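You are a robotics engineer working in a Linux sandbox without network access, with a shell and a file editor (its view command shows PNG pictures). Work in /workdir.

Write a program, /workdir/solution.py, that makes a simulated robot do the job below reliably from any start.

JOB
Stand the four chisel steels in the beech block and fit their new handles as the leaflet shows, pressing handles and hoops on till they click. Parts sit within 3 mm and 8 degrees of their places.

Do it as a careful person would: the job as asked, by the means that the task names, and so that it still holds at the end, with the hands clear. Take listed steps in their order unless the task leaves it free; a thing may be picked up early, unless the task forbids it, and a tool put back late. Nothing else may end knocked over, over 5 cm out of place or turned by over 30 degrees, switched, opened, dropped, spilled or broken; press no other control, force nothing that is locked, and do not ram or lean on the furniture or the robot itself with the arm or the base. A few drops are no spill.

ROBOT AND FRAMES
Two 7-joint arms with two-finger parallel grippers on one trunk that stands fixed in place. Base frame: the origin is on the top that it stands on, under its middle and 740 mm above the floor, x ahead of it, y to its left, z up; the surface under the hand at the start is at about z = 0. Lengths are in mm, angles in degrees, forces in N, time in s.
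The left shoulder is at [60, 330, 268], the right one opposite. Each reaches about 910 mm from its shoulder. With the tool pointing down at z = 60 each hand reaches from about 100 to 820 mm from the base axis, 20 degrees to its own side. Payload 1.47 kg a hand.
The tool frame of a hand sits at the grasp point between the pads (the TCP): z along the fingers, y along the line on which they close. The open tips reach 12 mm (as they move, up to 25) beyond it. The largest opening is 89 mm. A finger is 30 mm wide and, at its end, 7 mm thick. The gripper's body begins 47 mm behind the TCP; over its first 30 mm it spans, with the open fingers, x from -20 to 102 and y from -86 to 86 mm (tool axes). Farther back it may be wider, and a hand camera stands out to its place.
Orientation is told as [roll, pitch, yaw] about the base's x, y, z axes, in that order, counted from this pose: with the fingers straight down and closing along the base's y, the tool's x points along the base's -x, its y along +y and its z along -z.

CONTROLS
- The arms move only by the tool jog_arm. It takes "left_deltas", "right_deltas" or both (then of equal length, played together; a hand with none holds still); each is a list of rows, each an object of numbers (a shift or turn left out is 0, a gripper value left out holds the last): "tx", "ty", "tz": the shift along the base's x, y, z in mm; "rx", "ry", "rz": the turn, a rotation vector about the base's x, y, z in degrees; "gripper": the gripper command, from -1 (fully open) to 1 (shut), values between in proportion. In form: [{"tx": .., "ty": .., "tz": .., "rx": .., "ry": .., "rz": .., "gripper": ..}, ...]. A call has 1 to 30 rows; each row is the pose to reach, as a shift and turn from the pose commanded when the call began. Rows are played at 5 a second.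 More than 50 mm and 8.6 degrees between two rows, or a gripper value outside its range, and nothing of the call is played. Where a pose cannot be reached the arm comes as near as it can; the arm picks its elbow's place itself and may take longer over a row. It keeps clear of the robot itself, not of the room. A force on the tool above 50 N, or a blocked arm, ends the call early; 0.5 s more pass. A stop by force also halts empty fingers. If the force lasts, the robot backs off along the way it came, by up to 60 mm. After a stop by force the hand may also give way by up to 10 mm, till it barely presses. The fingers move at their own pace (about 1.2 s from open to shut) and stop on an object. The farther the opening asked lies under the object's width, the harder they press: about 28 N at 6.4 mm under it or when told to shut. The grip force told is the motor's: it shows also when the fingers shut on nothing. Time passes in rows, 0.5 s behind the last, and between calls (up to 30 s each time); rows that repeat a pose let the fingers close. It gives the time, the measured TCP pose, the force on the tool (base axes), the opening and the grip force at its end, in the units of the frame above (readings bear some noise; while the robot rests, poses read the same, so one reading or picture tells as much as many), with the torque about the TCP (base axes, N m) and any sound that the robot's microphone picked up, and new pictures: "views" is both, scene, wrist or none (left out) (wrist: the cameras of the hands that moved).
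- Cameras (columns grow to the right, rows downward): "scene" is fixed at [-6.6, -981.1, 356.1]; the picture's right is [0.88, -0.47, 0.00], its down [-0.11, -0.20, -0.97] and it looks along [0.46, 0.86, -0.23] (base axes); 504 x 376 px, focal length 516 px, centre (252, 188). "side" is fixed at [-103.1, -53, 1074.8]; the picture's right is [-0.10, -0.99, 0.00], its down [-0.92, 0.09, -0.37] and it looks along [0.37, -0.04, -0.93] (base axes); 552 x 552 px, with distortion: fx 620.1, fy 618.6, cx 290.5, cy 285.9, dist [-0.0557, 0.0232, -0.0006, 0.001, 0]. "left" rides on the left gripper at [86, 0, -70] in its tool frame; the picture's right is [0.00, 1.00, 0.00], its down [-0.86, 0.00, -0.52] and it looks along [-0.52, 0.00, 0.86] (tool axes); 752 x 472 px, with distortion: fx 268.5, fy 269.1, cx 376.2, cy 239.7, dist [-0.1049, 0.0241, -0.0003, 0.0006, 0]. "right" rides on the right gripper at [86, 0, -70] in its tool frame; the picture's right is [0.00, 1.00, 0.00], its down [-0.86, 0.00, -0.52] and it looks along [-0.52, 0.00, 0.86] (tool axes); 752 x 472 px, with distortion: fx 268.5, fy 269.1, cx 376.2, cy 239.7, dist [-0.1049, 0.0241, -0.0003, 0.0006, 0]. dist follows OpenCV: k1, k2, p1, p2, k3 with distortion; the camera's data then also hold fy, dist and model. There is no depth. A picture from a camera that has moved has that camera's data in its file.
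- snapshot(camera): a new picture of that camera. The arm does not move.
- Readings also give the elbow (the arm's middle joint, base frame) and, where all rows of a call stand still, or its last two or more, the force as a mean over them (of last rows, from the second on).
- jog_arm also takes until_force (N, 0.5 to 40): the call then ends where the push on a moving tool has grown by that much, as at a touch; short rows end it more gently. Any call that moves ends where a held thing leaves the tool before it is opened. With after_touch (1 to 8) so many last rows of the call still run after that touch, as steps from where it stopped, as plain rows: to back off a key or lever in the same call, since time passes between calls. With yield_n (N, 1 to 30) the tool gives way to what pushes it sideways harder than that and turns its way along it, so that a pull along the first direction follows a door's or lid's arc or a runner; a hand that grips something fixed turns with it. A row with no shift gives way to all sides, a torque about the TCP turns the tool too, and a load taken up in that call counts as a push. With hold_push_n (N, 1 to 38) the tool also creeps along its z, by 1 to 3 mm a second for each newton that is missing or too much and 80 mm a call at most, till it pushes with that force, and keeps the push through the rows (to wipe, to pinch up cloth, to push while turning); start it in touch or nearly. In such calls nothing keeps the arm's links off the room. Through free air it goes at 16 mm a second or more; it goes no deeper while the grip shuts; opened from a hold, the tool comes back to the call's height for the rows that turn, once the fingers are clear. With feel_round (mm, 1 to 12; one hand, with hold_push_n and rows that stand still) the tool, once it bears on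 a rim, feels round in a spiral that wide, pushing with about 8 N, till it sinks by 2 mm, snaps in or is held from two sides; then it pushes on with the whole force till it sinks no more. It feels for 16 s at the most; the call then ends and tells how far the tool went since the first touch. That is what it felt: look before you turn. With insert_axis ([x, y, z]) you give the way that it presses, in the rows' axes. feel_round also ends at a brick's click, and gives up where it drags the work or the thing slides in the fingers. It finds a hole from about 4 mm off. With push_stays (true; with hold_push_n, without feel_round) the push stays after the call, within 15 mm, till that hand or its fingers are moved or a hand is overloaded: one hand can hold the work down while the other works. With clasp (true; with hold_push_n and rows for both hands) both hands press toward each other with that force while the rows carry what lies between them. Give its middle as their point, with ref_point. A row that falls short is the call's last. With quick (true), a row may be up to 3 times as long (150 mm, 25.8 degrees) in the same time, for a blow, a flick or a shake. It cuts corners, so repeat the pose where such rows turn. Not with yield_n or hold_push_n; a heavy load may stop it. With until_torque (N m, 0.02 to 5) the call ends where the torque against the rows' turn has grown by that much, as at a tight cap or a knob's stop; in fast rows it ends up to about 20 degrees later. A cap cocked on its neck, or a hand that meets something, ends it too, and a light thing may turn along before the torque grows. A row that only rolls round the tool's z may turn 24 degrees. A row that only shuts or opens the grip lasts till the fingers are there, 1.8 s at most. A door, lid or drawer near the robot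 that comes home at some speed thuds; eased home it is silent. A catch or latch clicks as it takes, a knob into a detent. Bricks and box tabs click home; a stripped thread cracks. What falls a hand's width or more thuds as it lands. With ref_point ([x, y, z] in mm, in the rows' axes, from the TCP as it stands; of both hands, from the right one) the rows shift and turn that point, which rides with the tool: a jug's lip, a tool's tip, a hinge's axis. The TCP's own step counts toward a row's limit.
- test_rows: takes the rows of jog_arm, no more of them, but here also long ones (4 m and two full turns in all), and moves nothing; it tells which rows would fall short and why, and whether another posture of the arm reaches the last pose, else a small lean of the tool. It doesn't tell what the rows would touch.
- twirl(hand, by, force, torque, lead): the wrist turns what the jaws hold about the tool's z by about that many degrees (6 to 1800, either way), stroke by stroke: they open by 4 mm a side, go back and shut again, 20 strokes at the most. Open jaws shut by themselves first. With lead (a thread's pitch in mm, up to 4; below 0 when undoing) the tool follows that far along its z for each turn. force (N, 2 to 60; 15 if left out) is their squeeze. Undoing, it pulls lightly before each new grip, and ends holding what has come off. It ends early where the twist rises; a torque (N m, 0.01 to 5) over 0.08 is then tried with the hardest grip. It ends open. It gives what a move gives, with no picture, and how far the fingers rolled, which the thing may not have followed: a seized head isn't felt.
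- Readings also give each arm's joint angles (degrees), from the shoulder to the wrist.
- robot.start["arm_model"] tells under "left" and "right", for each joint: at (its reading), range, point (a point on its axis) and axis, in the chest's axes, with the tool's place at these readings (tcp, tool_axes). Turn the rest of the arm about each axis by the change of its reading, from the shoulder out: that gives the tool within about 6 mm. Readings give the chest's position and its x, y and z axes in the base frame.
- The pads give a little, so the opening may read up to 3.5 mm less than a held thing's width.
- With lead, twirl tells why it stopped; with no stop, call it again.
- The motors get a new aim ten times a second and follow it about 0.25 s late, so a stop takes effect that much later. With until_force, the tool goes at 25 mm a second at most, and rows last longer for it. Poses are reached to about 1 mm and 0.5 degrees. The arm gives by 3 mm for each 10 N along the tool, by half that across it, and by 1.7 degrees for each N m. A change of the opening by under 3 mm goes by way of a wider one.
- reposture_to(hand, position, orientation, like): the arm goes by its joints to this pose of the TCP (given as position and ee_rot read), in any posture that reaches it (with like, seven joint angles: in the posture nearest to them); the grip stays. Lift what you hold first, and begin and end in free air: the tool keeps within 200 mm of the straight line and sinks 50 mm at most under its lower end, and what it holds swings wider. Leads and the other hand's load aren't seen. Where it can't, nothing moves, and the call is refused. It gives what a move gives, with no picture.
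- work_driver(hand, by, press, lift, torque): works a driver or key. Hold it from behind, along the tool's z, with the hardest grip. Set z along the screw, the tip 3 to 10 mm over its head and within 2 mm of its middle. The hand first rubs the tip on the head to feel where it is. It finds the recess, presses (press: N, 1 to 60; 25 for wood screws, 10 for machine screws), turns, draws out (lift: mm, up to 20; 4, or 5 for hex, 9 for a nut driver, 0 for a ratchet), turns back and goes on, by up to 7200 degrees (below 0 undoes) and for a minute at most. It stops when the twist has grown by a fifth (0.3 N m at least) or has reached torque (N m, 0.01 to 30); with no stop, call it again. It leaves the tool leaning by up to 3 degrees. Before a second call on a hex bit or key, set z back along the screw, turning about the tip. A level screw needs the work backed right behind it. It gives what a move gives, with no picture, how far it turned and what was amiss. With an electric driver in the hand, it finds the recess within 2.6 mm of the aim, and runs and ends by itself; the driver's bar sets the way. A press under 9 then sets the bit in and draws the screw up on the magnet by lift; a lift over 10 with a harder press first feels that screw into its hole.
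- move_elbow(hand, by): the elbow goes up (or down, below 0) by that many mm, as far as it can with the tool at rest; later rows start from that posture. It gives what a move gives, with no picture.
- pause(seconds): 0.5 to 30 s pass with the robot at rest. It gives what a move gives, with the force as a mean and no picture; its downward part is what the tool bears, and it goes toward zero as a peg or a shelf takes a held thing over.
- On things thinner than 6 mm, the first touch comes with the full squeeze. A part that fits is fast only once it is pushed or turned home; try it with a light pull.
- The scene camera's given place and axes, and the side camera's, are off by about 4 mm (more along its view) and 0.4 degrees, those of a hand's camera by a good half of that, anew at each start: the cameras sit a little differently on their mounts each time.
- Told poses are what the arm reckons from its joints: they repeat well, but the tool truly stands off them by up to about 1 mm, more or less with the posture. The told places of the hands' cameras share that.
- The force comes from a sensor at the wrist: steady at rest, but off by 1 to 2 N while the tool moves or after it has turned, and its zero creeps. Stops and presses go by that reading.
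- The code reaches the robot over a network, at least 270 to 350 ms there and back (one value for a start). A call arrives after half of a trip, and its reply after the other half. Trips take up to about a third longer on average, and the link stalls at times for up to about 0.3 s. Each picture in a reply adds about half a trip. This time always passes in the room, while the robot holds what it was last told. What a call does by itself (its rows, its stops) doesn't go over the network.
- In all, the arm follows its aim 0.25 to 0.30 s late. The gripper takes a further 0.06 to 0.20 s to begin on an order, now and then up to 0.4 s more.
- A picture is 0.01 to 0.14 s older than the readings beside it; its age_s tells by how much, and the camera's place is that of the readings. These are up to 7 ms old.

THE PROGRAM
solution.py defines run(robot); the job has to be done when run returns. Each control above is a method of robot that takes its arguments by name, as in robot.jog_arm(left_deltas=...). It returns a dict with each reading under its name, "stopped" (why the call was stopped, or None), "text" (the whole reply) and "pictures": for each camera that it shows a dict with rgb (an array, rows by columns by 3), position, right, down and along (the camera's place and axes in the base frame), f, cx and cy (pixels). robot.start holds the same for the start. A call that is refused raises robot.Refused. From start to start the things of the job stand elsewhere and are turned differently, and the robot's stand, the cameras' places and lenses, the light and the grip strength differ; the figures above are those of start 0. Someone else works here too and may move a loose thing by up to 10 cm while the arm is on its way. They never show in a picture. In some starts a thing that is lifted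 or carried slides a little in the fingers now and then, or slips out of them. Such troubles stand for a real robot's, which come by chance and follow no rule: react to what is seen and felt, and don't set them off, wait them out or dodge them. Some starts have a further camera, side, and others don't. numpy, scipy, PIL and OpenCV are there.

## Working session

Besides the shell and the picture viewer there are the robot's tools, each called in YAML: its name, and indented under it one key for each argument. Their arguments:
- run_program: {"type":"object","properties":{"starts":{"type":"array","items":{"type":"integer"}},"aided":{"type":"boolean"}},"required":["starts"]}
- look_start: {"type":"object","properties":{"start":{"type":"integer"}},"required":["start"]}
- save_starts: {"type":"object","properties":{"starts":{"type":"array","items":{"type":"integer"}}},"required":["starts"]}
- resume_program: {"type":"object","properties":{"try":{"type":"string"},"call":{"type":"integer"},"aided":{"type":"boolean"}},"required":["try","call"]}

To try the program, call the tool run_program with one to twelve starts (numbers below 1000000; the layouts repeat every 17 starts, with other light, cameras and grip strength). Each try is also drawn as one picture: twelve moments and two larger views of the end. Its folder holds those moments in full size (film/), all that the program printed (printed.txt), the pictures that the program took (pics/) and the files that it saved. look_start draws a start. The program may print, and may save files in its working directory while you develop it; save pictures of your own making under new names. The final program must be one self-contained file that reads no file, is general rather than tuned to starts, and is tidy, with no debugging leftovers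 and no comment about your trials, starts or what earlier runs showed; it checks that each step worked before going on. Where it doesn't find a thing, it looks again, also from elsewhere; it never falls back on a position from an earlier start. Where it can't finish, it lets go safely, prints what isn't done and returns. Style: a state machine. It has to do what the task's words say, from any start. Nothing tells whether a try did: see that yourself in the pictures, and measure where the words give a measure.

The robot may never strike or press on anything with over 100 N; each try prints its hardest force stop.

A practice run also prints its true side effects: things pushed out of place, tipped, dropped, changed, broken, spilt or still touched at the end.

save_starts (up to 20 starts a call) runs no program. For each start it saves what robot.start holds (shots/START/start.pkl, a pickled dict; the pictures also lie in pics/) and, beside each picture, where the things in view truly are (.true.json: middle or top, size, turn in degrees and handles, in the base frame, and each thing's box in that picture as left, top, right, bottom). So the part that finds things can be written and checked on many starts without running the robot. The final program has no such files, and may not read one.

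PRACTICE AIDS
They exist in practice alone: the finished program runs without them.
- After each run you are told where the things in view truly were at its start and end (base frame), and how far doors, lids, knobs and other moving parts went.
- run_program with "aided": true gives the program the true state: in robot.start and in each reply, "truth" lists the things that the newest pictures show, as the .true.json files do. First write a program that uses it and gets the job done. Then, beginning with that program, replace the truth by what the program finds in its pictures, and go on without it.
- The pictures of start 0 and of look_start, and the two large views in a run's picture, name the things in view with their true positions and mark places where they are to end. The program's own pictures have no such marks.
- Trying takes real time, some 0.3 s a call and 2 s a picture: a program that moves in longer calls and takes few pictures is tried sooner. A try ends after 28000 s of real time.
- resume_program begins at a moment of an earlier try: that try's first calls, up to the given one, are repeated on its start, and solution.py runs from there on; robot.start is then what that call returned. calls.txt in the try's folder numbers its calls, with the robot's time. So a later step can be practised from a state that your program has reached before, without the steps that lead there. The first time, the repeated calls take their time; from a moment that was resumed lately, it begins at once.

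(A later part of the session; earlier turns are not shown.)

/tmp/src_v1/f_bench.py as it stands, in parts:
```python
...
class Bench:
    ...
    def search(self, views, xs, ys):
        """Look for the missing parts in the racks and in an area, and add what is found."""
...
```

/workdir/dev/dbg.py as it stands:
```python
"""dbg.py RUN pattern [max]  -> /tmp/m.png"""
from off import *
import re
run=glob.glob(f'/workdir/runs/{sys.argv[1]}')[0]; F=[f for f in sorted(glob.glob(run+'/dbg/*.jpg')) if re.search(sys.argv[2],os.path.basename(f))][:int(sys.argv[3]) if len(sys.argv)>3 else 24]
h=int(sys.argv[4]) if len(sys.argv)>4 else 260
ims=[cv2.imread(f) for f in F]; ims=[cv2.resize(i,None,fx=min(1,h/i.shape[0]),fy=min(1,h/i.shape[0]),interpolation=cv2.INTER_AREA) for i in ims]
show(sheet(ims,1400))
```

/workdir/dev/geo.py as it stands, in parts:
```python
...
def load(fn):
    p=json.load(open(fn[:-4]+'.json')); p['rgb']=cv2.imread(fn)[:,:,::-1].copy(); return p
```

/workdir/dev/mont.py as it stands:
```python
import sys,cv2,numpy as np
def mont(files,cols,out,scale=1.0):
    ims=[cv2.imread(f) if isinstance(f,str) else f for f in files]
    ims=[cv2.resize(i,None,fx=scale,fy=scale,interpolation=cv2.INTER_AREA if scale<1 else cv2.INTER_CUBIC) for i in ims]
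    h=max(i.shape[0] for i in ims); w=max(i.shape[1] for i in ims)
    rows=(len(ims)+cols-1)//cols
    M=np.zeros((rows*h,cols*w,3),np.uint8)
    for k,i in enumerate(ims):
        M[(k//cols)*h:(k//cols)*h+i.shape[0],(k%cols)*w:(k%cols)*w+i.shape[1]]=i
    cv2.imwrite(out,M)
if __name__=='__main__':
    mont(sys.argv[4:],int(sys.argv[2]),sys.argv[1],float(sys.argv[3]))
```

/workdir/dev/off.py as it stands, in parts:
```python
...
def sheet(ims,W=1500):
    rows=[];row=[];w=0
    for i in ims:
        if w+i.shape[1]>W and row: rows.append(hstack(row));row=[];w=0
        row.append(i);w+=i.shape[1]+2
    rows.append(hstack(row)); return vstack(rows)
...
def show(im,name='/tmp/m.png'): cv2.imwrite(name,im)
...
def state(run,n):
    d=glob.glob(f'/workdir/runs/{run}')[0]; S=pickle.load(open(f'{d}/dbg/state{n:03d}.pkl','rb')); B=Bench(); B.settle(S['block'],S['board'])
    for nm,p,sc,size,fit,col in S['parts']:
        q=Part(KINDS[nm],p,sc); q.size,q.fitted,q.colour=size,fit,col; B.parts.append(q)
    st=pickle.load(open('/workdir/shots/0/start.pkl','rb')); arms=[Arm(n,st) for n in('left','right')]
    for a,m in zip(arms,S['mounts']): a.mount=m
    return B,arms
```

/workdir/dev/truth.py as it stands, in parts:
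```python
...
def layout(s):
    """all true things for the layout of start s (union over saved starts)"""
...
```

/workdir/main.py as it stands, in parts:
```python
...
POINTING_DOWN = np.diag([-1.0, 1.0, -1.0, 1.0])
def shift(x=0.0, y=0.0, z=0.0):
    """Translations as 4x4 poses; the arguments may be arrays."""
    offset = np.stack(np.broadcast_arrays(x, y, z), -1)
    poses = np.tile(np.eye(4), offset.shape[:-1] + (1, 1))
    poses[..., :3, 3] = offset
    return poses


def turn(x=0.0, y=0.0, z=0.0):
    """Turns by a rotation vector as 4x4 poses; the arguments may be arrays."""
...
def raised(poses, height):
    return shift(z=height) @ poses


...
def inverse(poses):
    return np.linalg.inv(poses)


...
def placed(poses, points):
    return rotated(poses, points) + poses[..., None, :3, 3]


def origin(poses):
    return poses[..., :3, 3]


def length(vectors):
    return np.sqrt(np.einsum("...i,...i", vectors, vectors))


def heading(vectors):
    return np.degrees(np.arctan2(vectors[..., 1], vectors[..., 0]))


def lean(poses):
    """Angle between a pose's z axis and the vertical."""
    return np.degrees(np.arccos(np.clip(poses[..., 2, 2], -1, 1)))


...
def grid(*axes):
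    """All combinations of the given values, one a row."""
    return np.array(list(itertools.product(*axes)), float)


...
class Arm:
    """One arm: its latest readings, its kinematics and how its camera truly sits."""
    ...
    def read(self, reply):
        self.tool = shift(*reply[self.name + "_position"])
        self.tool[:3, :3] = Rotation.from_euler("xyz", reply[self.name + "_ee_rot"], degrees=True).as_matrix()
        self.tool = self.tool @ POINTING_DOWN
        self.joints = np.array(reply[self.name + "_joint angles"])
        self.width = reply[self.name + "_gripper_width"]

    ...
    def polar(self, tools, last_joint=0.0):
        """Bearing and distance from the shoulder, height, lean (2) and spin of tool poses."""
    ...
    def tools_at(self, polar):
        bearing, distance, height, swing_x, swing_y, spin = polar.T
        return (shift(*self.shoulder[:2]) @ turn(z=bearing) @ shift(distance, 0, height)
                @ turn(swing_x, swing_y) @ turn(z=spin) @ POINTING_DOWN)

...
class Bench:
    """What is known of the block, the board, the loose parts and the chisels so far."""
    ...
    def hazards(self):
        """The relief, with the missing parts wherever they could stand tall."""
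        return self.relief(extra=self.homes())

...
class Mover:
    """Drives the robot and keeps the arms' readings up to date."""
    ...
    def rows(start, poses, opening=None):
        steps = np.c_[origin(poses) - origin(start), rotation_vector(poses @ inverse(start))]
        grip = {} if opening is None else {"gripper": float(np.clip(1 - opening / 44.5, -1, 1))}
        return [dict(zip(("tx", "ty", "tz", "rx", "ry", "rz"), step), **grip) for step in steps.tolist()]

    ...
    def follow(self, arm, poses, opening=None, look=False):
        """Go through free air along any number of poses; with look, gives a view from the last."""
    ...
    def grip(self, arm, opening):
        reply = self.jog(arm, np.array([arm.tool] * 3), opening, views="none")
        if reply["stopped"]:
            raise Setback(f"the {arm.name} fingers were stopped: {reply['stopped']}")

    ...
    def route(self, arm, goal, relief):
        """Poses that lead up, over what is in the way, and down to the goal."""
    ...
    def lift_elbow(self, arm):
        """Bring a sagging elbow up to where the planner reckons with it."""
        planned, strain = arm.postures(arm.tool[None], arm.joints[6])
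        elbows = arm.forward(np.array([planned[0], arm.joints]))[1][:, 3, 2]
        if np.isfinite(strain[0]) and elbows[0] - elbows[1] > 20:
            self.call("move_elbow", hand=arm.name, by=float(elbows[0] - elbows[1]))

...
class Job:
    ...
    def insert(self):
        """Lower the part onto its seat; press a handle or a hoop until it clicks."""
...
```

View /tmp/m.png

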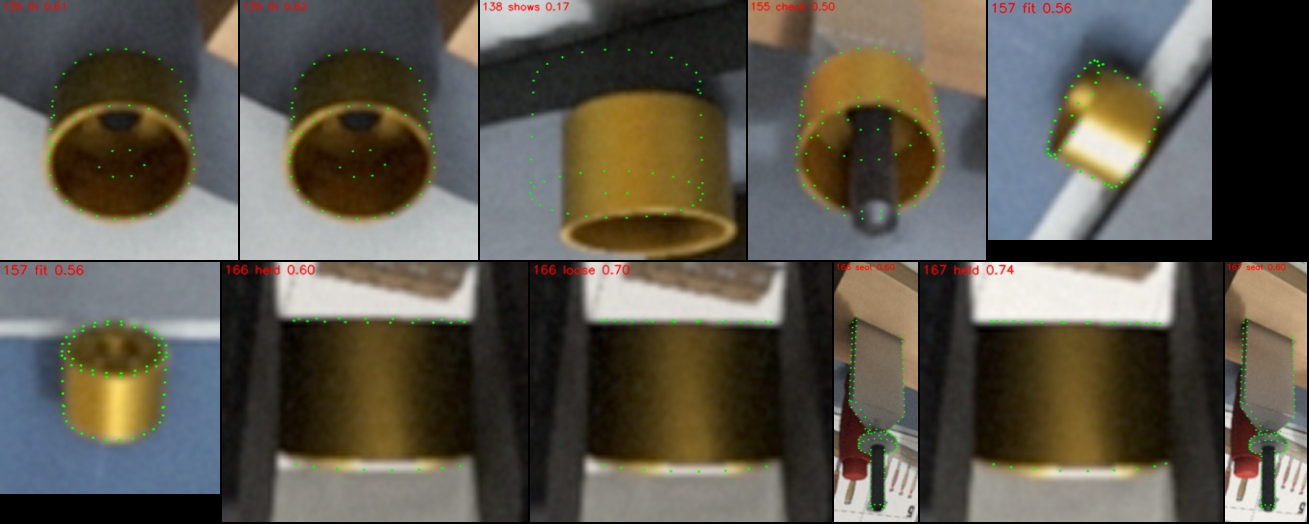

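```bash
cd /workdir/runs; grep -n 'locate hoop' 016_start19/log.txt | head -1; awk '/locate hoop/{f=1} f' 016_start19/log.txt | cut -c1-150 | sed 's/jog_arm //' | head -90
```

```text
157:#219 t659 locate hoop [247.8 -43.1  17.9] -> slot 0
#219 t659 locate hoop [247.8 -43.1  17.9] -> slot 0
    fit hoop 2 0.72 [247.6 -41.9  17. ] d [-0.2  1.2 -0.9] lean 0 TRUE[-0.6 -1.1  1. ] t0 flip 0.65
    plan hoop right 1.8 fit +0 +0 w 27.6 43.6
    fit hoop 1 0.68 [248.3 -42.5  17.1] d [ 0.8 -0.5  0. ] lean 0 TRUE[-1.3 -0.5  0.9] t0 flip 0.51
   #226 4  [246.2 -41.   38.7] F [0.1 0.  0.2] w 43.6
    held 0.62 [-0.1  0.5  0. ] [-0.1 -0.2  0. ] TRUE[-1.3 -0.3  0.9] t1
    measure_seat 0.43 [  0.2   0.3 -42. ] axis [ 0.2 -0.5] TRUE[-3.9  1.6  1.4] t1
    held 0.62 [-0.1  0.6  0. ] [-0.  -0.1  0. ] TRUE[-1.8 -0.2  1.4] t0
    measure_seat 0.41 [  0.4   0.2 -42. ] axis [ 0.  -0.3] TRUE[-3.6  1.3  1.4] t1
   #232 3 STOP row 5:  [333.  116.6 283.5] F [-0.1  0.1  0.6] w 26.8
!! the hoop stopped 14 mm short of its seat
    held 0.63 [0.3 0.5 0.1] [ 0.  -0.2  0. ] TRUE[-2.2 -0.1  1.5] t0
    measure_seat 0.42 [  0.5   0.2 -42. ] axis [-0.1 -0.3] TRUE[-3.3  1.1  1.4] t1
   #235 3 STOP row 6:  [332.2 116.7 283.3] F [ 0.  -0.1  0.5] w 26.8
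!! the hoop stopped 14 mm short of its seat
    held 0.61 [-0.4  0.7  0. ] [-0.1 -0.2  0. ] TRUE[-2.  -0.7  1.3] t0
    measure_seat 0.39 [  0.6   0.7 -42. ] axis [-0.  -0.5] TRUE[-3.6  1.3  1.4] t1
   #238 3 STOP row 6:  [333.7 115.9 283.4] F [ 0.1 -0.2  0.8] w 26.8
!! the hoop stopped 14 mm short of its seat
    held 0.63 [-0.   0.4  0. ] [-0.  -0.2  0. ] TRUE[-1.4 -0.2  0.8] t0
    measure_seat 0.41 [  0.2   0.2 -42. ] axis [ 0.1 -0.4] TRUE[-3.7  1.6  1.4] t1
   #241 3 STOP row 6:  [332.  115.7 283.4] F [-0.1  0.2  0.4] w 26.8
!! the hoop stopped 14 mm short of its seat
    held 0.65 [-0.   0.5  0.1] [-0.1 -0.2  0. ] TRUE[-1.8 -1.   1.3] t1
    measure_seat 0.39 [  1.   -0.6 -42. ] axis [-1.3  0.6] TRUE[-0.2 -0.7  1.5] t1
    held 0.59 [-0.3  0.5  0.1] [ 0.  -0.1 -0. ] TRUE[-1.2 -0.4  1.5] t1
    measure_seat 0.40 [  0.4   0.4 -42. ] axis [-0.  -0.5] TRUE[-3.6  1.4  1.4] t1
    held 0.61 [-0.3  0.7  0.1] [ 0.  -0.1 -0. ] TRUE[-1.5 -0.4  0.8] t0
    measure_seat 0.41 [  0.8  -0.6 -42. ] axis [-1.4  0.7] TRUE[ 0.  -0.9  1.5] t1
   #247 3 STOP row 13:  heard: snap [327.8 121.1 269.2] F [ 0.3  0.  -0.2] w 26.8
#249 t737 locate hoop [ 415.3 -126.9   17.9] -> slot 1
    fit hoop 2 0.82 [ 415.1 -126.6   17.2] d [-0.1  0.3 -0.7] lean 0 TRUE[-1.1 -0.4  0.8] t0 flip 0.67
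    plan hoop right 3.4 fit -14 -15 w 27.6 43.6
    fit hoop 1 0.60 [ 414.1 -126.2   17.2] d [-1.   0.4  0. ] lean 0 TRUE[-0.1 -0.8  0.8] t0 flip 0.46
   #255 4  [ 411.1 -124.1   42.2] F [-0.2  0.1 -0.1] w 43.6
    held 0.81 [-1.1 -0.2  0.1] [ 0.1 -0.1  0. ] TRUE[-0.7  0.   0.9] t1
    measure_seat 0.62 [ -0.6   1.1 -41.9] axis [1.3 0. ] TRUE[-0.5 -0.8  1.3] t1
   #260 3 STOP row 11:  heard: snap [335.5  38.8 272.9] F [ 0.1 -0.1 -1.6] w 27.6
#262 t774 locate hoop [ 523.7 -326.1   12.4] -> slot 2
    fit hoop 2 0.69 [ 523.6 -326.3   11.8] d [-0.1 -0.2 -0.6] lean 41 TRUE[-0.6  0.3  2.2] t40 flip 0.52
    plan hoop right 8.8 PARK [ 460.9 -140.2   10.9] -10 +30 w 27.6 43.6
   #268 4  [ 539.9 -326.    31.9] F [-0.1 -0.1 -0.4] w 44.0
    held 0.71 [2.9 0.2 0.1] [-0.3  0.1  0. ] TRUE[-0.7  0.9  1.1] t1
   #273 3 STOP row 7:  [ 461.3 -138.2   43. ] F [-0.2  0.   0.5] w 27.6
#275 t813 locate hoop [ 460.9 -140.2   17.2] -> slot 2
    fit hoop 2 0.79 [ 461.7 -137.8   17.2] d [ 0.8  2.4 -0. ] lean 0 TRUE[-0.7 -1.2  0.8] t0 flip 0.67
    plan hoop right 1.9 fit +0 +0 w 27.6 43.6
    fit hoop 1 0.72 [ 462.3 -138.2   17.3] d [ 0.6 -0.4  0.1] lean 0 TRUE[-1.3 -0.8  0.7] t0 flip 0.54
   #282 4  [ 468.4 -141.8   39.4] F [-0.1  0.1  0. ] w 43.2
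    held 0.57 [-0.4  0.9  0. ] [ 0.2 -0.3 -0. ] TRUE[-1.3 -1.1  0.2] t1
    measure_seat 0.50 [ -1.   -0.1 -42. ] axis [1.7 0.3] TRUE[-0.4 -0.3  1.3] t1
    held 0.60 [-0.4  0.7  0.1] [ 0.1 -0.2 -0. ] TRUE[-0.9 -1.5  0.2] t2
    measure_seat 0.64 [ -0.3  -0.1 -42. ] axis [1.5 0.3] TRUE[-0.3 -0.3  1.3] t1
   #288 3 STOP row 12:  heard: snap [347.3 -40.6 269.4] F [0.3 0.5 0.5] w 27.6
#290 t855 locate hoop [ 208.4 -341.1   12.9] -> slot 3
    fit hoop 2 0.70 [ 208.1 -340.    11.8] d [-0.2  1.1 -1.2] lean 42 TRUE[-0.1  0.   2.2] t41 flip 0.53
    plan hoop left 12.2 PARK [240.2 349.5  10.9] -3 -45 w 27.6 43.6
   #298 4  [ 198.2 -340.1   35.4] F [0.1 0.  0. ] w 43.2
    held 0.71 [1.6 0.3 1.9] [-0.4  2.2 -0. ] TRUE[0.7 2.1 1. ] t0
    LOOSE 0.74 [-0.1  0.5  2.5] [-0.3  0.9  0. ] TRUE[-0.2  0.8  0.4] t0
   #303 3 STOP row 7:  [245.8 359.3  39.9] F [ 0.2 -0.1  0.5] w 27.2
#305 t905 locate hoop [240.2 349.5  17.2] -> slot 3
    fit hoop 2 0.74 [242.1 351.9  17.2] d [ 1.9  2.4 -0. ] lean 0 TRUE[-1.1  0.1  0.8] t0 flip 0.69
    fit hoop 2 0.75 [242.  352.   17.2] d [-0.1  0.1  0. ] lean 0 TRUE[-1.   0.   0.8] t0 flip 0.70
    plan hoop right 4.3 fit +14 +15 w 27.6 43.6
    fit hoop 1 0.80 [242.7 352.1  17.2] d [0.8 0.1 0. ] lean 0 TRUE[-1.7 -0.1  0.8] t0 flip 0.58
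   #313 4  [240.6 354.1  41.3] F [-0.2  0.   0. ] w 43.2
    held 0.74 [0.1 0.2 0.2] [-0.4 -0.1 -0. ] TRUE[-1.1  0.6  1. ] t1
    measure_seat 0.58 [  0.3  -0.6 -42. ] axis [-0.6  0.3] TRUE[-0.7  0.3  1.2] t1
   #318 3 STOP row 13:  heard: snap [ 332.1 -113.8  272. ] F [ 0.5 -0.2 -1.9] w 26.8
#320 t951 finish
!! All four chisels are fitted.
```

```bash
cd /workdir; python3 dev/dbg.py 016_start19 '^(23[0-3]|24[3-6]|25[89]|28[67]|31[67]).*(seat)' 10 420; ls runs/016_start19/pics | sed -n 1,200p | tr '\n' ' ' | cut -c1-300
```

```text
000_left.json 000_left.png 000_right.json 000_right.png 000_scene.json 000_scene.png 000_side.json 000_side.png 004_left.json 004_left.png 005_left.json 005_left.png 007_left.json 007_left.png 010_left.json 010_left.png 012_left.json 012_left.png 015_left.json 015_left.png 017_left.json 017_left.png
```

View /tmp/m.png

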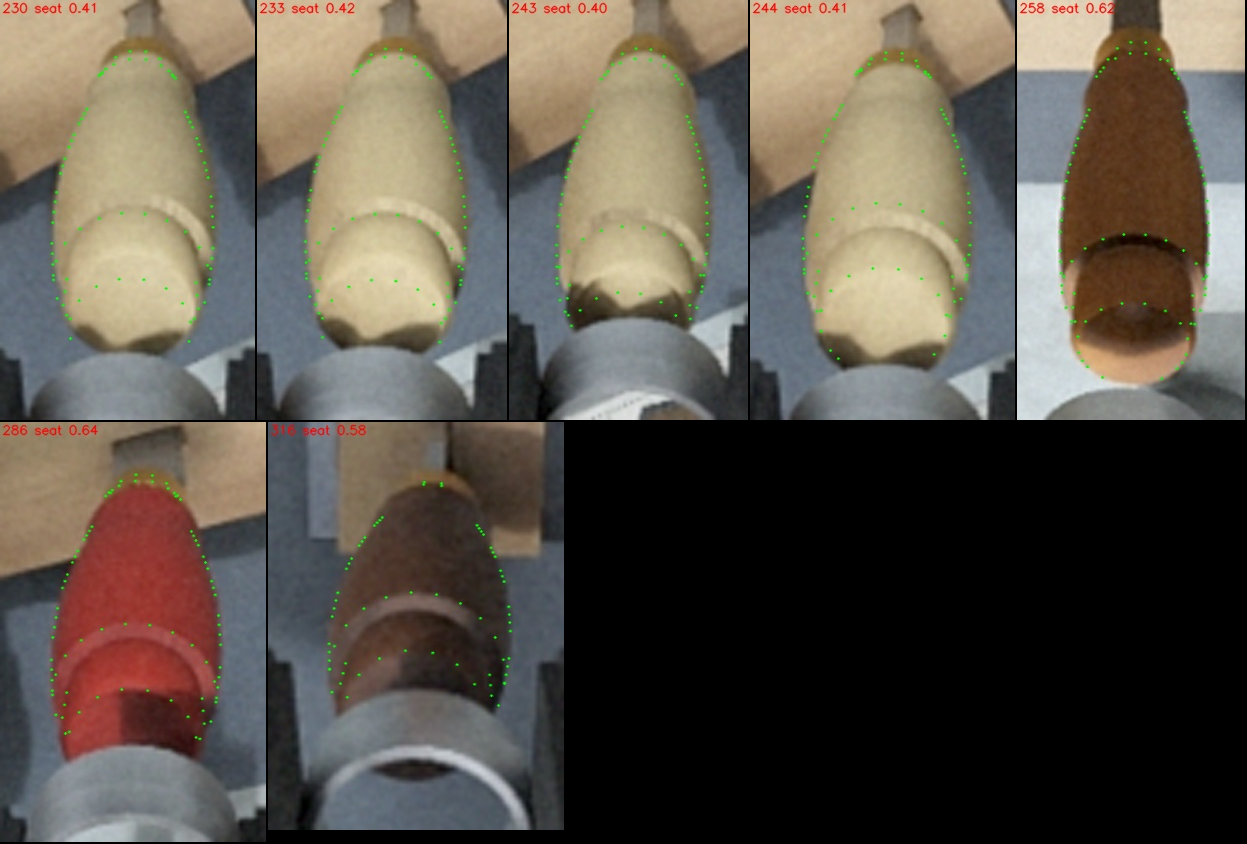

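```bash
cd /workdir/runs; awk '/locate 30 mm/{f=1} f' 016_start16/log.txt | cut -c1-150 | sed 's/jog_arm //' | head -24; echo; awk '/locate 30 mm/{f=1} f' 016_start1/log.txt | cut -c1-150 | sed 's/jog_arm //' | head -3; grep -n -B6 -A3 'fell short' 016_start19/log.txt | cut -c1-330 | head -12; grep -B7 -A1 'hoop stopped' 016_start1/log.txt | cut -c1-150 | head -40
```

```text
#63 t207 locate 30 mm steel [567.1 433.2   6.9] -> slot 3
    fit 30 mm steel 2 0.62 [567.3 433.8   6. ] d [ 0.2  0.6 -0.8] lean 85 TRUE[ 1.7 -0.8  1. ] t86
    plan 30 mm steel left 12.0 PARK [390.9 -19.4  13.8] +4 +4 w 30 46
   #70 4  [567.4 433.2  29.2] F [-0.2  0.  -0.1] w 45.6
    held 0.70 [-0.1 -0.3  0.1] [0.1 0.2 0.1] TRUE[ 0.2 -1.2  0.5] t87
   #75 3 STOP row 18:  [409.9  48.8  41.7] F [-0.1 -1.2  0. ] w 30.0
#77 t253 locate 30 mm steel [409.5  50.   18.8] -> slot 3
    fit 30 mm steel 2 0.68 [409.3  49.9  18.5] d [-0.2 -0.1 -0.3] lean 86 TRUE[ 0.7 -0.9  0.5] t86
    plan 30 mm steel left 8.0 fit +40 -45 w 6.6 22.6
   #83 4  [426.7 114.7  43.5] F [-0.1 -0.1 -0.1] w 22.8
    held 0.72 [-0.9  0.2  0.3] [-0.1 -1.1 -0.5] TRUE[ 0.1 -0.6  0.1] t0
    measure_seat 0.87 [ 0.1 -0.4 -0.1] [-0.  -0.  -0.1]
   #88 3 STOP row 23:  [303.4 -67.  169.5] F [0.1 0.3 0.3] w 6.8
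    check 0.60 [  1.3  -0.4 -42.2] axis [-1.4 -0. ] TRUE[-0.6 -0.1  0.2] t1
#90 t296 locate ferrule [398.4 161.2  19.9] -> slot 0
    fit ferrule 1 0.76 [398.3 161.2  19.9] d [-0.1 -0.  -0. ] lean 0 TRUE[ 0.7 -0.2  0.1] t0
    plan ferrule left 0.8 fit +0 -1 w 23 39
    fit ferrule 1 0.69 [398.3 161.8  19.9] d [0.  0.6 0. ] lean 180 TRUE[ 0.7 -0.8  0.1] t0
    plan ferrule right 29.1 PARK [407.4  57.7  23.5] +59 -30 w 23 39
   #100 4  [401.4 146.5  40. ] F [ 0.1 -0.2  0. ] w 38.9
    held 0.59 [-1.1 -0.1 -0. ] [-0.   0.1  0. ] TRUE[-0.7  0.5 -1. ] t90
   #105 3  [403.8  69.4  41.4] F [ 0.1 -0.1 -0.3] w 23.2
#107 t347 locate ferrule [409.5  50.   23.5] -> slot 0
    fit ferrule 2 0.45 [405.7  52.5  23.3] d [-3.8  2.6 -0.2] lean 84 TRUE[ 0.3 -0.5  0.7] t90

#75 t254 locate 30 mm steel [456.9  86.2  19. ] -> slot 3
    fit 30 mm steel 2 0.67 [456.1  86.5  17.5] d [-0.7  0.3 -1.4] lean 85 TRUE[ 1.9 -0.5  1.5] t86
    plan 30 mm steel left 7.7 fit +39 -45 w 6.6 22.6
18-    LOOSE 0.56 [1.3 0.  5.4] [-0.1 -0.6 -0.7] TRUE[-1.   0.3 -8.5] t1
19-    measure_seat 0.84 [-0.1  0.2 -0. ] [0. 0. 0.]
20-   #42 jog_arm 3 STOP row 21:  [336.4 116.8 170.9] F [0.1 0.2 0.5] w 6.8
21-   #43 jog_arm 8 STOP row 4:  [337.  116.4 170.7] F [0.  0.2 0.5] w 6.8
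22-   #44 jog_arm 14  [337.4 115.7 170.6] F [ 0.2  1.4 13.8] w 6.8
23-!! the 10 mm steel stopped 3 mm short of its seat
24:!! insert: the left arm fell short of its goal ('left', [13.5, -26.8, 22.0, 141.7, 10.3, 62.4, 29.4], [335.0, 118.6, 223.7], [0.1, 0.0, -0.8], ['t: 158.0', 'left_gripper_width: 6.8', 'left_grip_force: 20.1', 'right_gripper_width: 88.8'])
25-#45 t158 recover
26-    held 0.62 [ 0.9  0.1 -0. ] [ 0.1 -0.8 -3.4] TRUE[-1.9  0.2 -2.3] t1
27-    measure_seat 0.86 [ 0.2 -0.2 -0. ] [ 0.  0. -0.]
    fit hoop 1 0.74 [409.   57.2  18.1] d [-0.1  0.3  0. ] lean 0 TRUE[ 1.  -0.2 -0.1] t0 flip 0.54
   #237 jog_arm 4  [416.5  59.4  39.7] F [0.2 0.1 0. ] w 43.5
    held 0.62 [-0.5 -0.1  0.1] [0.  0.1 0. ] TRUE[0.9 0.6 0.6] t1
    measure_seat 0.41 [ -0.1  -0.3 -42. ] axis [0.1 0.4] TRUE[-1.3 -0.6  0.6] t1
    held 0.65 [-0.6  0.3  0.1] [ 0.3  0.3 -0. ] TRUE[0.6 0.4 0.4] t0
    measure_seat 0.47 [ -0.4  -0.8 -42. ] axis [0.2 0.5] TRUE[-1.2 -0.5  0.6] t1
   #243 jog_arm 3 STOP row 5:  [292.6 191.9 284.3] F [ 0.1 -0.1 -0.2] w 27.2
!! the hoop stopped 14 mm short of its seat
    held 0.60 [-0.5  0.1  0.1] [-0.1  0.6 -0. ] TRUE[0.7 0.4 0.5] t2
    measure_seat 0.45 [ -0.4  -0.8 -42. ] axis [0.2 0.5] TRUE[-1.4 -0.5  0.6] t1
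   #246 jog_arm 3 STOP row 7:  [292.6 191.9 283.6] F [ 0.   0.  -0.5] w 27.2
!! the hoop stopped 13 mm short of its seat
    held 0.40 [ 0.2 -0.2 -0.1] [ 0.1  1.3 -0. ] TRUE[0.  0.2 0.2] t9
    LOOSE 0.57 [-0.4  0.2  0.6] [-0.3 10.4 -0. ] TRUE[ 1.4  0.2 -0.6] t9
    measure_seat 0.43 [ -0.1  -0.8 -42. ] axis [0.  0.5] TRUE[-1.2 -0.5  0.6] t1
    held 0.54 [-0.2  0.1  0. ] [-0.2 -0.2 -0. ] TRUE[ 1.6 -0.2 -0.6] t1
    measure_seat 0.41 [ -0.6  -0.4 -42. ] axis [0.1 0.4] TRUE[-0.8 -0.6  0.6] t1
   #250 jog_arm 3 STOP row 6:  [290.2 190.8 285.3] F [ 0.2  0.  -0.3] w 27.2
!! the hoop stopped 15 mm short of its seat
    held 0.50 [ 0.9 -0.2  0.1] [-0.1  0.5 -0. ] TRUE[ 1.   0.2 -0.3] t2
```

```bash
cd /workdir; cat > /tmp/t.py <<'E'
import sys; sys.path.insert(0,'/workdir/dev')
from off import *
for s in range(34,51):
    for t in layout(s):
        if 'chisel' in t['name'] and t['tilt']>20: print(s%17,t['name'][:6],t['centre'],t['tilt'],t['yaw'],{k:v for k,v in t.items() if k not in('name','centre','tilt','yaw')})
E
python3 /tmp/t.py | cut -c1-200; cat dev/truth.py; ls runs/016_start16; python3 - <<'E'
import json,glob
f=sorted(glob.glob('/workdir/shots/16/**/*.true.json',recursive=True))[0]
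d=json.load(open(f)); d=d.get('things',d) if isinstance(d,dict) else d
print([t for t in d if 'broad' in t['name']])
E
```

```text
0 broade [483.0, 26.0, 19.0] 86 -176.0 {'size': [30.0, 19.0, 144.0], 'foot_top_z': [4.0, 33.0], 'box': [272, 209, 358, 228]}
1 broade [458.0, 86.0, 19.0] 86 -175.0 {'size': [30.0, 19.0, 144.0], 'foot_top_z': [4.0, 33.0], 'box': [155, 174, 243, 199]}
2 broade [506.0, 377.0, 17.0] 78 -94.0 {'size': [30.0, 19.0, 144.0], 'foot_top_z': [-9.0, 42.0], 'box': [502, 204, 552, 268]}
3 broade [249.0, 96.0, 20.0] 89 -148.0 {'size': [30.0, 19.0, 144.0], 'foot_top_z': [5.0, 36.0]}
4 broade [423.0, 187.0, 19.0] 86 170.0 {'size': [30.0, 19.0, 144.0], 'foot_top_z': [4.0, 33.0], 'box': [383, 157, 474, 188]}
5 broade [234.0, -37.0, 16.0] 94 -51.0 {'size': [30.0, 19.0, 144.0], 'foot_top_z': [1.0, 31.0], 'box': [278, 37, 358, 132]}
6 broade [217.0, 154.0, 15.0] 90 -123.0 {'size': [30.0, 19.0, 144.0], 'foot_top_z': [5.0, 24.0], 'box': [369, -10, 438, 81]}
7 broade [502.0, 301.0, 10.0] 90 -99.0 {'size': [30.0, 19.0, 144.0], 'foot_top_z': [-6.0, 26.0], 'box': [473, 188, 513, 266]}
8 broade [405.0, 484.0, 12.0] 93 11.0 {'size': [30.0, 19.0, 144.0], 'foot_top_z': [-2.0, 26.0], 'box': [376, 89, 489, 131]}
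9 broade [434.0, 217.0, 21.0] 89 133.0 {'size': [30.0, 19.0, 144.0], 'foot_top_z': [6.0, 35.0], 'box': [238, 171, 312, 232]}
10 broade [457.0, 272.0, 19.0] 86 70.0 {'size': [30.0, 19.0, 144.0], 'foot_top_z': [1.0, 36.0], 'box': [447, 165, 497, 250]}
11 broade [220.0, 314.0, 19.0] 86 49.0 {'size': [30.0, 19.0, 144.0], 'foot_top_z': [4.0, 33.0], 'box': [468, -8, 566, 85]}
12 broade [441.0, 238.0, 19.0] 86 36.0 {'size': [30.0, 19.0, 144.0], 'foot_top_z': [4.0, 33.0], 'box': [330, 153, 424, 226]}
13 broade [487.0, 29.0, 19.0] 86 -27.0 {'size': [30.0, 19.0, 144.0], 'foot_top_z': [2.0, 35.0], 'box': [108, 175, 200, 220]}
14 broade [161.0, -141.0, 15.0] 90 -142.0 {'size': [30.0, 19.0, 144.0], 'foot_top_z': [5.0, 24.0], 'box': [210, -8, 289, 78]}
15 broade [318.0, 277.0, 21.0] 89 -162.0 {'size': [30.0, 19.0, 144.0], 'foot_top_z': [5.0, 36.0], 'box': [398, 106, 499, 149]}
16 broade [569.0, 433.0, 7.0] 86 -52.0 {'size': [30.0, 19.0, 144.0], 'foot_top_z': [-8.0, 21.0], 'box': [449, 222, 497, 284]}
import json,glob,pickle,numpy as np
def layout(s):
    """all true things for the layout of start s (union over saved starts)"""
    T={}
    for k in (s%17,s%17+17):
        for f in sorted(glob.glob(f'/workdir/shots/{k}/pics/*.true.json')):
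            for t in json.load(open(f))['things']:
                key=None
                for kk,u in T.items():
                    if u['name']==t['name'] and np.linalg.norm(np.subtract(u['centre'],t['centre']))<6: key=kk
                if key is None: T[len(T)]=t
    return sorted(T.values(),key=lambda t:t['name'].split()[-1]+t['name'])
if __name__=='__main__':
    for s in range(17):
        L=layout(s)
        print(s,len(L),' '.join('%s(%d,%d,%d%s)'%((t['name'][:2]+t['name'].split()[-1][:2].upper()),*t['centre'],'' if t['tilt']<5 else ' t%d y%d'%(t['tilt'],t['yaw'])) for t in L))
calls.txt
dbg
film
film.png
log.txt
pics
printed.txt
solution.py
[{'name': 'broadest chisel steel', 'centre': [569.0, 433.0, 7.0], 'size': [30.0, 19.0, 144.0], 'yaw': -52.0, 'tilt': 86, 'foot_top_z': [-8.0, 21.0], 'box': [449, 222, 497, 284]}]
```

```bash
cd /workdir; python3 - <<'E'
import pickle,numpy as np
st=pickle.load(open('shots/0/start.pkl','rb'))
np.set_printoptions(precision=2,suppress=True)
for k,v in st['arm_model']['left'].items(): print(k,np.array(v).tolist())
E
ls runs/016_start1/film; python3 - <<'E'
import cv2,glob
F=sorted(glob.glob('/workdir/runs/016_start1/film/*'))
ims=[cv2.imread(f) for f in F]; print([i.shape for i in ims][:3])
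import sys; sys.path.insert(0,'/workdir/dev')
from off import sheet,show
show(sheet([ims[3],ims[8]],2000))
E
```

```text
at [61.08, -23.59, -22.41, 118.58, -8.83, 83.52, -138.57]
range [[-175.0, 175.0], [-116.0, 118.0], [-175.0, 175.0], [-3.0, 181.0], [-175.0, 175.0], [-95.0, 178.0], [-175.0, 175.0]]
point [[60.0, 330.0, 0.0], [60.0, 330.0, 0.0], [3.3, 432.6, 268.6], [42.3, 403.4, 288.0], [312.0, 181.6, 325.2], [312.0, 181.6, 325.2], [369.0, 131.4, 228.1]]
axis [[0.0, 0.0, -1.0], [0.8753, 0.4836, 0.0], [0.1935, -0.3503, -0.9164], [0.6402, 0.7529, -0.1526], [-0.7454, 0.6569, 0.1135], [0.6612, 0.7502, 0.0], [0.0004, -0.0004, 1.0]]
slides [False, False, False, False, False, False, False]
tcp [368.9, 131.4, 78.3]
tool_axes [[-1.0, -0.0007, 0.0004], [-0.0007, 1.0, 0.0004], [-0.0004, 0.0004, -1.0]]
00_0s.png
01_104s.png
02_219s.png
03_542s.png
04_926s.png
05_1278s.png
06_1750s.png
07_2388s.png
08_3097s.png
09_3808s.png
10_4452s.png
11_5071s.png
[(400, 640, 3), (400, 640, 3), (400, 640, 3)]
```

View /tmp/m.png

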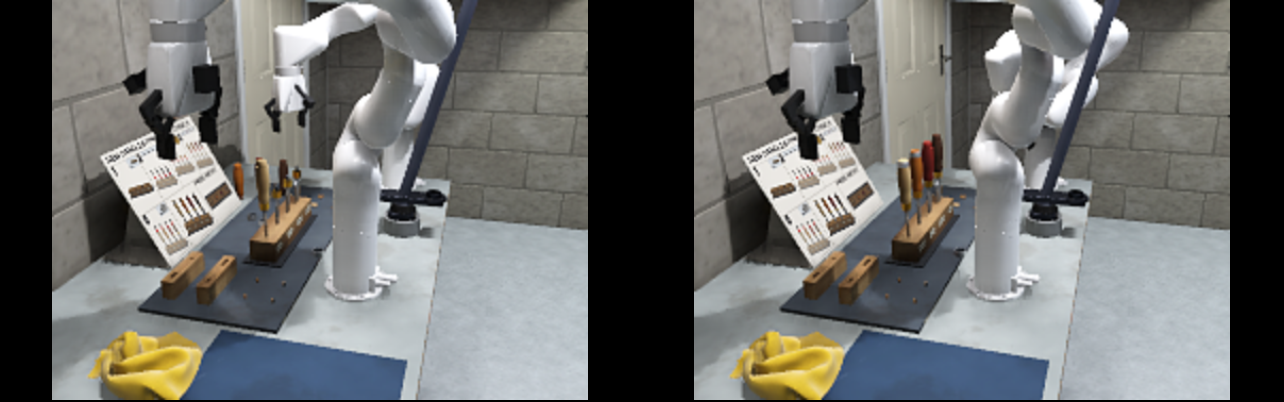

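```bash
cd /workdir; cp solution.py dev/wrapper.py; cat > solution.py <<'E'
import sys; sys.path.insert(0,'/workdir'); sys.path.insert(0,'/workdir/dev')
from main import *
import pickle,time
def run(robot):
    mv=Mover(robot); B=Bench(); L,R=mv.arms; rel=B.hazards(); rng=np.random.default_rng(0)
    spot=L.tools_at(np.array([[58.0,540,400,0,0,110]]))[0]
    mv.follow(L,mv.route(L,spot,rel)); mv.lift_elbow(L)
    print(L.joints)
    out=[]
    for mode,home in (('far',(380,100,330)),('near',(380,-330,330))):
        g=shift(*home)@turn(z=0)@POINTING_DOWN
        p=R.polar(g[None])[0]; p[5]=-180; g=R.tools_at(p[None])[0]
        mv.follow(R,mv.route(R,g,rel)); mv.lift_elbow(R); mv.grip(R,40); print(R.joints)
        t0=time.time()
        for k in range(500):
            base=np.array([60,330 if mode=='far' else -330,0])
            b=rng.uniform(-85,40) if mode=='far' else rng.uniform(-60,90)
            z=rng.choice([25,25,40,60,100,160,220,280])
            tilt=0 if rng.random()<.35 else rng.uniform(0,60); ta=rng.uniform(0,2*np.pi)
            d=np.linspace(330,90,29); pts=base+np.c_[d*np.cos(np.radians(b)),d*np.sin(np.radians(b)),0*d+z]
            O=turn(tilt*np.cos(ta),tilt*np.sin(ta))@turn(z=rng.uniform(-150,150))@shift(*-origin(R.tool))@R.tool
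            P=shift(*pts.T)@O
            P=np.concatenate([raised(P[:1],60),P])
            try: r=robot.test_rows(right_deltas=mv.rows(R.tool,P)); txt=r['text']
            except robot.Refused as e: txt='REFUSED '+str(e)
            out.append((mode,P,txt,R.joints.copy(),L.joints.copy()))
        print(time.time()-t0)
    pickle.dump(out,open('tr.pkl','wb'))
E
```

```text
(no output)
```

run_program:
  starts: [0]

```text
start 0: the program ran to its end; ended at 348 s after 1006 calls; force stops 0; side effects: none; picture: runs/017_start0/film.png
truly, at the start (base frame, mm): narrow chisel steel middle [469.0, 135.0, 88.0], turned -90.0 degrees; brass ferrule middle [468.0, 275.0, 20.0], turned -151.0 degrees; medium chisel steel middle [389.0, 215.0, 88.0], turned -90.0 degrees; brass ferrule middle [503.0, 96.0, 20.0], turned 45.0 degrees; wide chisel steel middle [469.0, 215.0, 88.0], turned -90.0 degrees; brass ferrule middle [233.0, -12.0, 20.0], turned -133.0 degrees; broadest chisel steel middle [483.0, 26.0, 19.0], turned -176.0 degrees; brass ferrule middle [166.0, 217.0, 8.0], turned -59.0 degrees; ash handle middle [351.0, -335.0, 69.0], turned -56.0 degrees; steel hoop middle [434.0, -87.0, 18.0], turned -14.0 degrees; boxwood handle middle [482.0, -314.0, 69.0], turned 111.0 degrees; steel hoop middle [523.0, -434.0, 14.0], turned -63.0 degrees; stained handle middle [158.0, -248.0, 15.0], turned -92.0 degrees; steel hoop middle [323.0, -442.0, 18.0], turned -139.0 degrees; walnut handle middle [259.0, -429.0, 69.0], turned 76.0 degrees; steel hoop middle [243.0, -140.0, 18.0], turned 48.0 degrees
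truly, at the end (base frame, mm): narrow chisel steel middle [469.0, 135.0, 88.0], turned -90.0 degrees; brass ferrule middle [468.0, 275.0, 20.0], turned -151.0 degrees; medium chisel steel middle [389.0, 215.0, 88.0], turned -90.0 degrees; brass ferrule middle [503.0, 96.0, 20.0], turned 45.0 degrees; wide chisel steel middle [469.0, 215.0, 88.0], turned -90.0 degrees; brass ferrule middle [233.0, -12.0, 20.0], turned -133.0 degrees; broadest chisel steel middle [483.0, 26.0, 19.0], turned -176.0 degrees; brass ferrule middle [166.0, 217.0, 8.0], turned -59.0 degrees; ash handle middle [351.0, -335.0, 69.0], turned -56.0 degrees; steel hoop middle [434.0, -87.0, 18.0], turned -14.0 degrees; boxwood handle middle [482.0, -314.0, 69.0], turned 111.0 degrees; steel hoop middle [523.0, -434.0, 14.0], turned -63.0 degrees; stained handle middle [158.0, -248.0, 15.0], turned -92.0 degrees; steel hoop middle [323.0, -442.0, 18.0], turned -139.0 degrees; walnut handle middle [259.0, -429.0, 69.0], turned 76.0 degrees; steel hoop middle [243.0, -140.0, 18.0], turned 48.0 degrees
[-13.9  26.2 -65.1  68.   23.9  98.9 -84.6]
[59.5 11.8 -7.2 85.7  1.6 82.8 -1.3]
509.68755555152893
[ 34.9 -35.4 -25.  128.4 -14.6  84.5  15.6]
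352.40526938438416
```

```bash
cd /workdir; python3 - <<'E'
import pickle,re,collections
D=pickle.load(open('runs/017_start0/tr.pkl','rb'))
for i in (0,1,2,500,501,502): print(D[i][2][:520],'\n--')
c=collections.Counter()
for m,P,t,*_ in D:
    r=re.search(r'rows? (\d+)[^:]*: ([^;]*)',t); c[m,re.sub(r'\d+','N',r.group(2))[:70] if r else t[:40]]+=1
for k,v in c.most_common(): print(v,k)
E
```

```text
right hand would fall short: row 21, 22, 23, 24, 25, 26, 27, 28, 29, 30 (row 21: the arm would meet the other arm; short by 9.0 mm and 0.0 degrees; no clear posture reaches the last pose from here) 
--
right hand would fall short: row 1, 2, 3, 4, 5, 6, 7, 8, 9, 10, 11, 12, 13, 14, 15, 16, 17, 18, 19, 20, 21, 22, 23, 24, 25, 26, 27, 28, 29, 30 (row 1: the arm is stretched; short by 342.0 mm and 101.0 degrees; no clear posture reaches the last pose from here) 
--
right hand would fall short: row 1, 2, 3, 4, 5, 6, 7, 8, 9, 10, 11, 12, 13, 14, 15, 16, 17, 18, 19, 20, 21, 22, 23, 24, 25, 26, 27, 28, 29, 30 (row 1: the arm is stretched; short by 166.0 mm and 47.0 degrees; no clear posture reaches the last pose from here) 
--
right hand would fall short: row 13, 14, 15, 16, 17, 18, 19, 20, 21, 22, 23, 24, 25, 26, 27, 28, 29, 30 (row 13: joint 2, 4 at its end (1 is at the shoulder); short by 9.0 mm and 0.0 degrees; no clear posture reaches the last pose from here) 
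--
right hand would fall short: row 23, 24, 25, 26, 27, 28, 29, 30 (row 23: the arm would meet the robot's body; short by 7.0 mm and 0.0 degrees; no clear posture reaches the last pose from here; it does with the tool turned by [-6.0, 29.0, -2.0] degrees about the base axes) 
--
right hand would fall short: row 22, 23, 24, 25, 26, 27, 28, 29, 30 (row 22: joint 4 at its end (1 is at the shoulder); short by 9.0 mm and 0.0 degrees; no clear posture reaches the last pose from here) 
--
354 ('near', "the arm would meet the robot's body")
255 ('far', 'the arm would meet the other arm')
181 ('far', 'the arm is stretched')
80 ('near', 'joint N, N at its end (N is at the shoulder)')
62 ('far', "the arm would meet the robot's body")
50 ('near', 'joint N at its end (N is at the shoulder)')
15 ('near', 'every row is in reach')
2 ('far', 'every row is in reach')
1 ('near', 'joint N, N, N at its end (N is at the shoulder)')
```

```bash
cd /workdir; cat > dev/t_coll.py <<'E'
from off import *
import re
D=pickle.load(open('/workdir/runs/017_start0/tr.pkl','rb'))
st=pickle.load(open('/workdir/shots/0/start.pkl','rb')); L,R=[Arm(n,st) for n in('left','right')]
rows=[]
for m,P,t,jr,jl in D:
    r=re.search(r'\(row (\d+): ([^;]*); short by ([\d.]+) mm and ([\d.]+)',t)
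    if not r or int(r.group(1))<=2: continue
    k=int(r.group(1))-1; why='body' if 'body' in r.group(2) else 'arm' if 'other arm' in r.group(2) else 'joint' if 'joint' in r.group(2) else 'x'
    d=origin(P[k-1])-origin(P[k]); T=shift(*d/length(d)*min(float(r.group(3)),8.6))@P[k]
    rows.append((m,why,T,P[1:k]))
if __name__=='__main__':
    import matplotlib; matplotlib.use('Agg'); import matplotlib.pyplot as plt
    f,ax=plt.subplots(2,2,figsize=(14,8))
    for m,why,T,_ in rows:
        base=np.array([60,330 if m=='far' else -330,T[2,3]]); loc=placed(inverse(T),base[None])[0]
        if lean(T)>179:
            ax[int(m=='far'),0].scatter(heading(loc),length(loc[:2]),c=[T[2,3]],vmin=0,vmax=280,cmap='jet',marker={'body':'o','arm':'x','joint':'+','x':'.'}[why])
        else:
            u=(origin(T)-base); u/=length(u); out=np.degrees(np.arcsin(-T[:3,2]@u))
            ax[int(m=='far'),1].scatter(out,length(loc),c=[T[2,3]],vmin=0,vmax=280,cmap='jet',marker={'body':'o','arm':'x','joint':'+','x':'.'}[why])
    for a in ax.ravel(): a.grid()
    plt.tight_layout(); plt.savefig('/tmp/m.png',dpi=80)
E
cd dev; python3 t_coll.py
```

```text
Traceback (most recent call last):
  File "/workdir/dev/t_coll.py", line 13, in <module>
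    import matplotlib; matplotlib.use('Agg'); import matplotlib.pyplot as plt
    ^^^^^^^^^^^^^^^^^
ModuleNotFoundError: No module named 'matplotlib'
```

```bash
cd /workdir/dev; cat > plot.py <<'E'
import numpy as np, cv2
def plot(pts,xr,yr,xs,ys,size=(680,380),title=''):
    W,H=size; im=np.full((H,W,3),255,np.uint8)
    X=lambda x:int(36+(x-xr[0])/(xr[1]-xr[0])*(W-44)); Y=lambda y:int(H-18-(y-yr[0])/(yr[1]-yr[0])*(H-34))
    for x in np.arange(xr[0],xr[1]+1e-9,xs): cv2.line(im,(X(x),Y(yr[0])),(X(x),Y(yr[1])),(225,)*3); cv2.putText(im,'%g'%round(x,3),(X(x)-12,H-4),0,.35,(0,0,0))
    for y in np.arange(yr[0],yr[1]+1e-9,ys): cv2.line(im,(X(xr[0]),Y(y)),(X(xr[1]),Y(y)),(225,)*3); cv2.putText(im,'%g'%round(y,3),(1,Y(y)+4),0,.35,(0,0,0))
    for x,y,c,mk in pts:
        col=tuple(int(v) for v in cv2.applyColorMap(np.uint8([[np.clip(c,0,1)*255]]),cv2.COLORMAP_JET)[0,0]*.85)
        if mk=='o': cv2.circle(im,(X(x),Y(y)),3,col,-1,cv2.LINE_AA)
        else: cv2.drawMarker(im,(X(x),Y(y)),col,{'x':cv2.MARKER_TILTED_CROSS,'+':cv2.MARKER_CROSS,'.':cv2.MARKER_SQUARE}[mk],8,1+(mk=='x'))
    cv2.putText(im,title,(40,12),0,.45,(0,0,0)); return im
E
python3 - <<'E'
import re
s=open('t_coll.py').read()
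s=s[:s.index("if __name__")]+'''if __name__=='__main__':
    from plot import plot
    A={k:[] for k in ('near0','near1','far0','far1')}
    for m,why,T,_ in rows:
        base=np.array([60,330 if m=='far' else -330,T[2,3]]); loc=placed(inverse(T),base[None])[0]; mk={'body':'o','arm':'x','joint':'+','x':'.'}[why]
        if lean(T)>179: A[m+'0'].append((heading(loc),length(loc[:2]),T[2,3]/280,mk))
        else:
            u=(origin(T)-base); u/=length(u); A[m+'1'].append((np.degrees(np.arcsin(-T[:3,2]@u)),length(loc),T[2,3]/280,mk))
    show(sheet([plot(A[k],(-180,180) if k[-1]=='0' else (-60,60),(80,340),30 if k[-1]=='0' else 15,20,title=k) for k in A],1400))
'''
open('t_coll.py','w').write(s)
E
python3 t_coll.py
```

```text
(no output)
```

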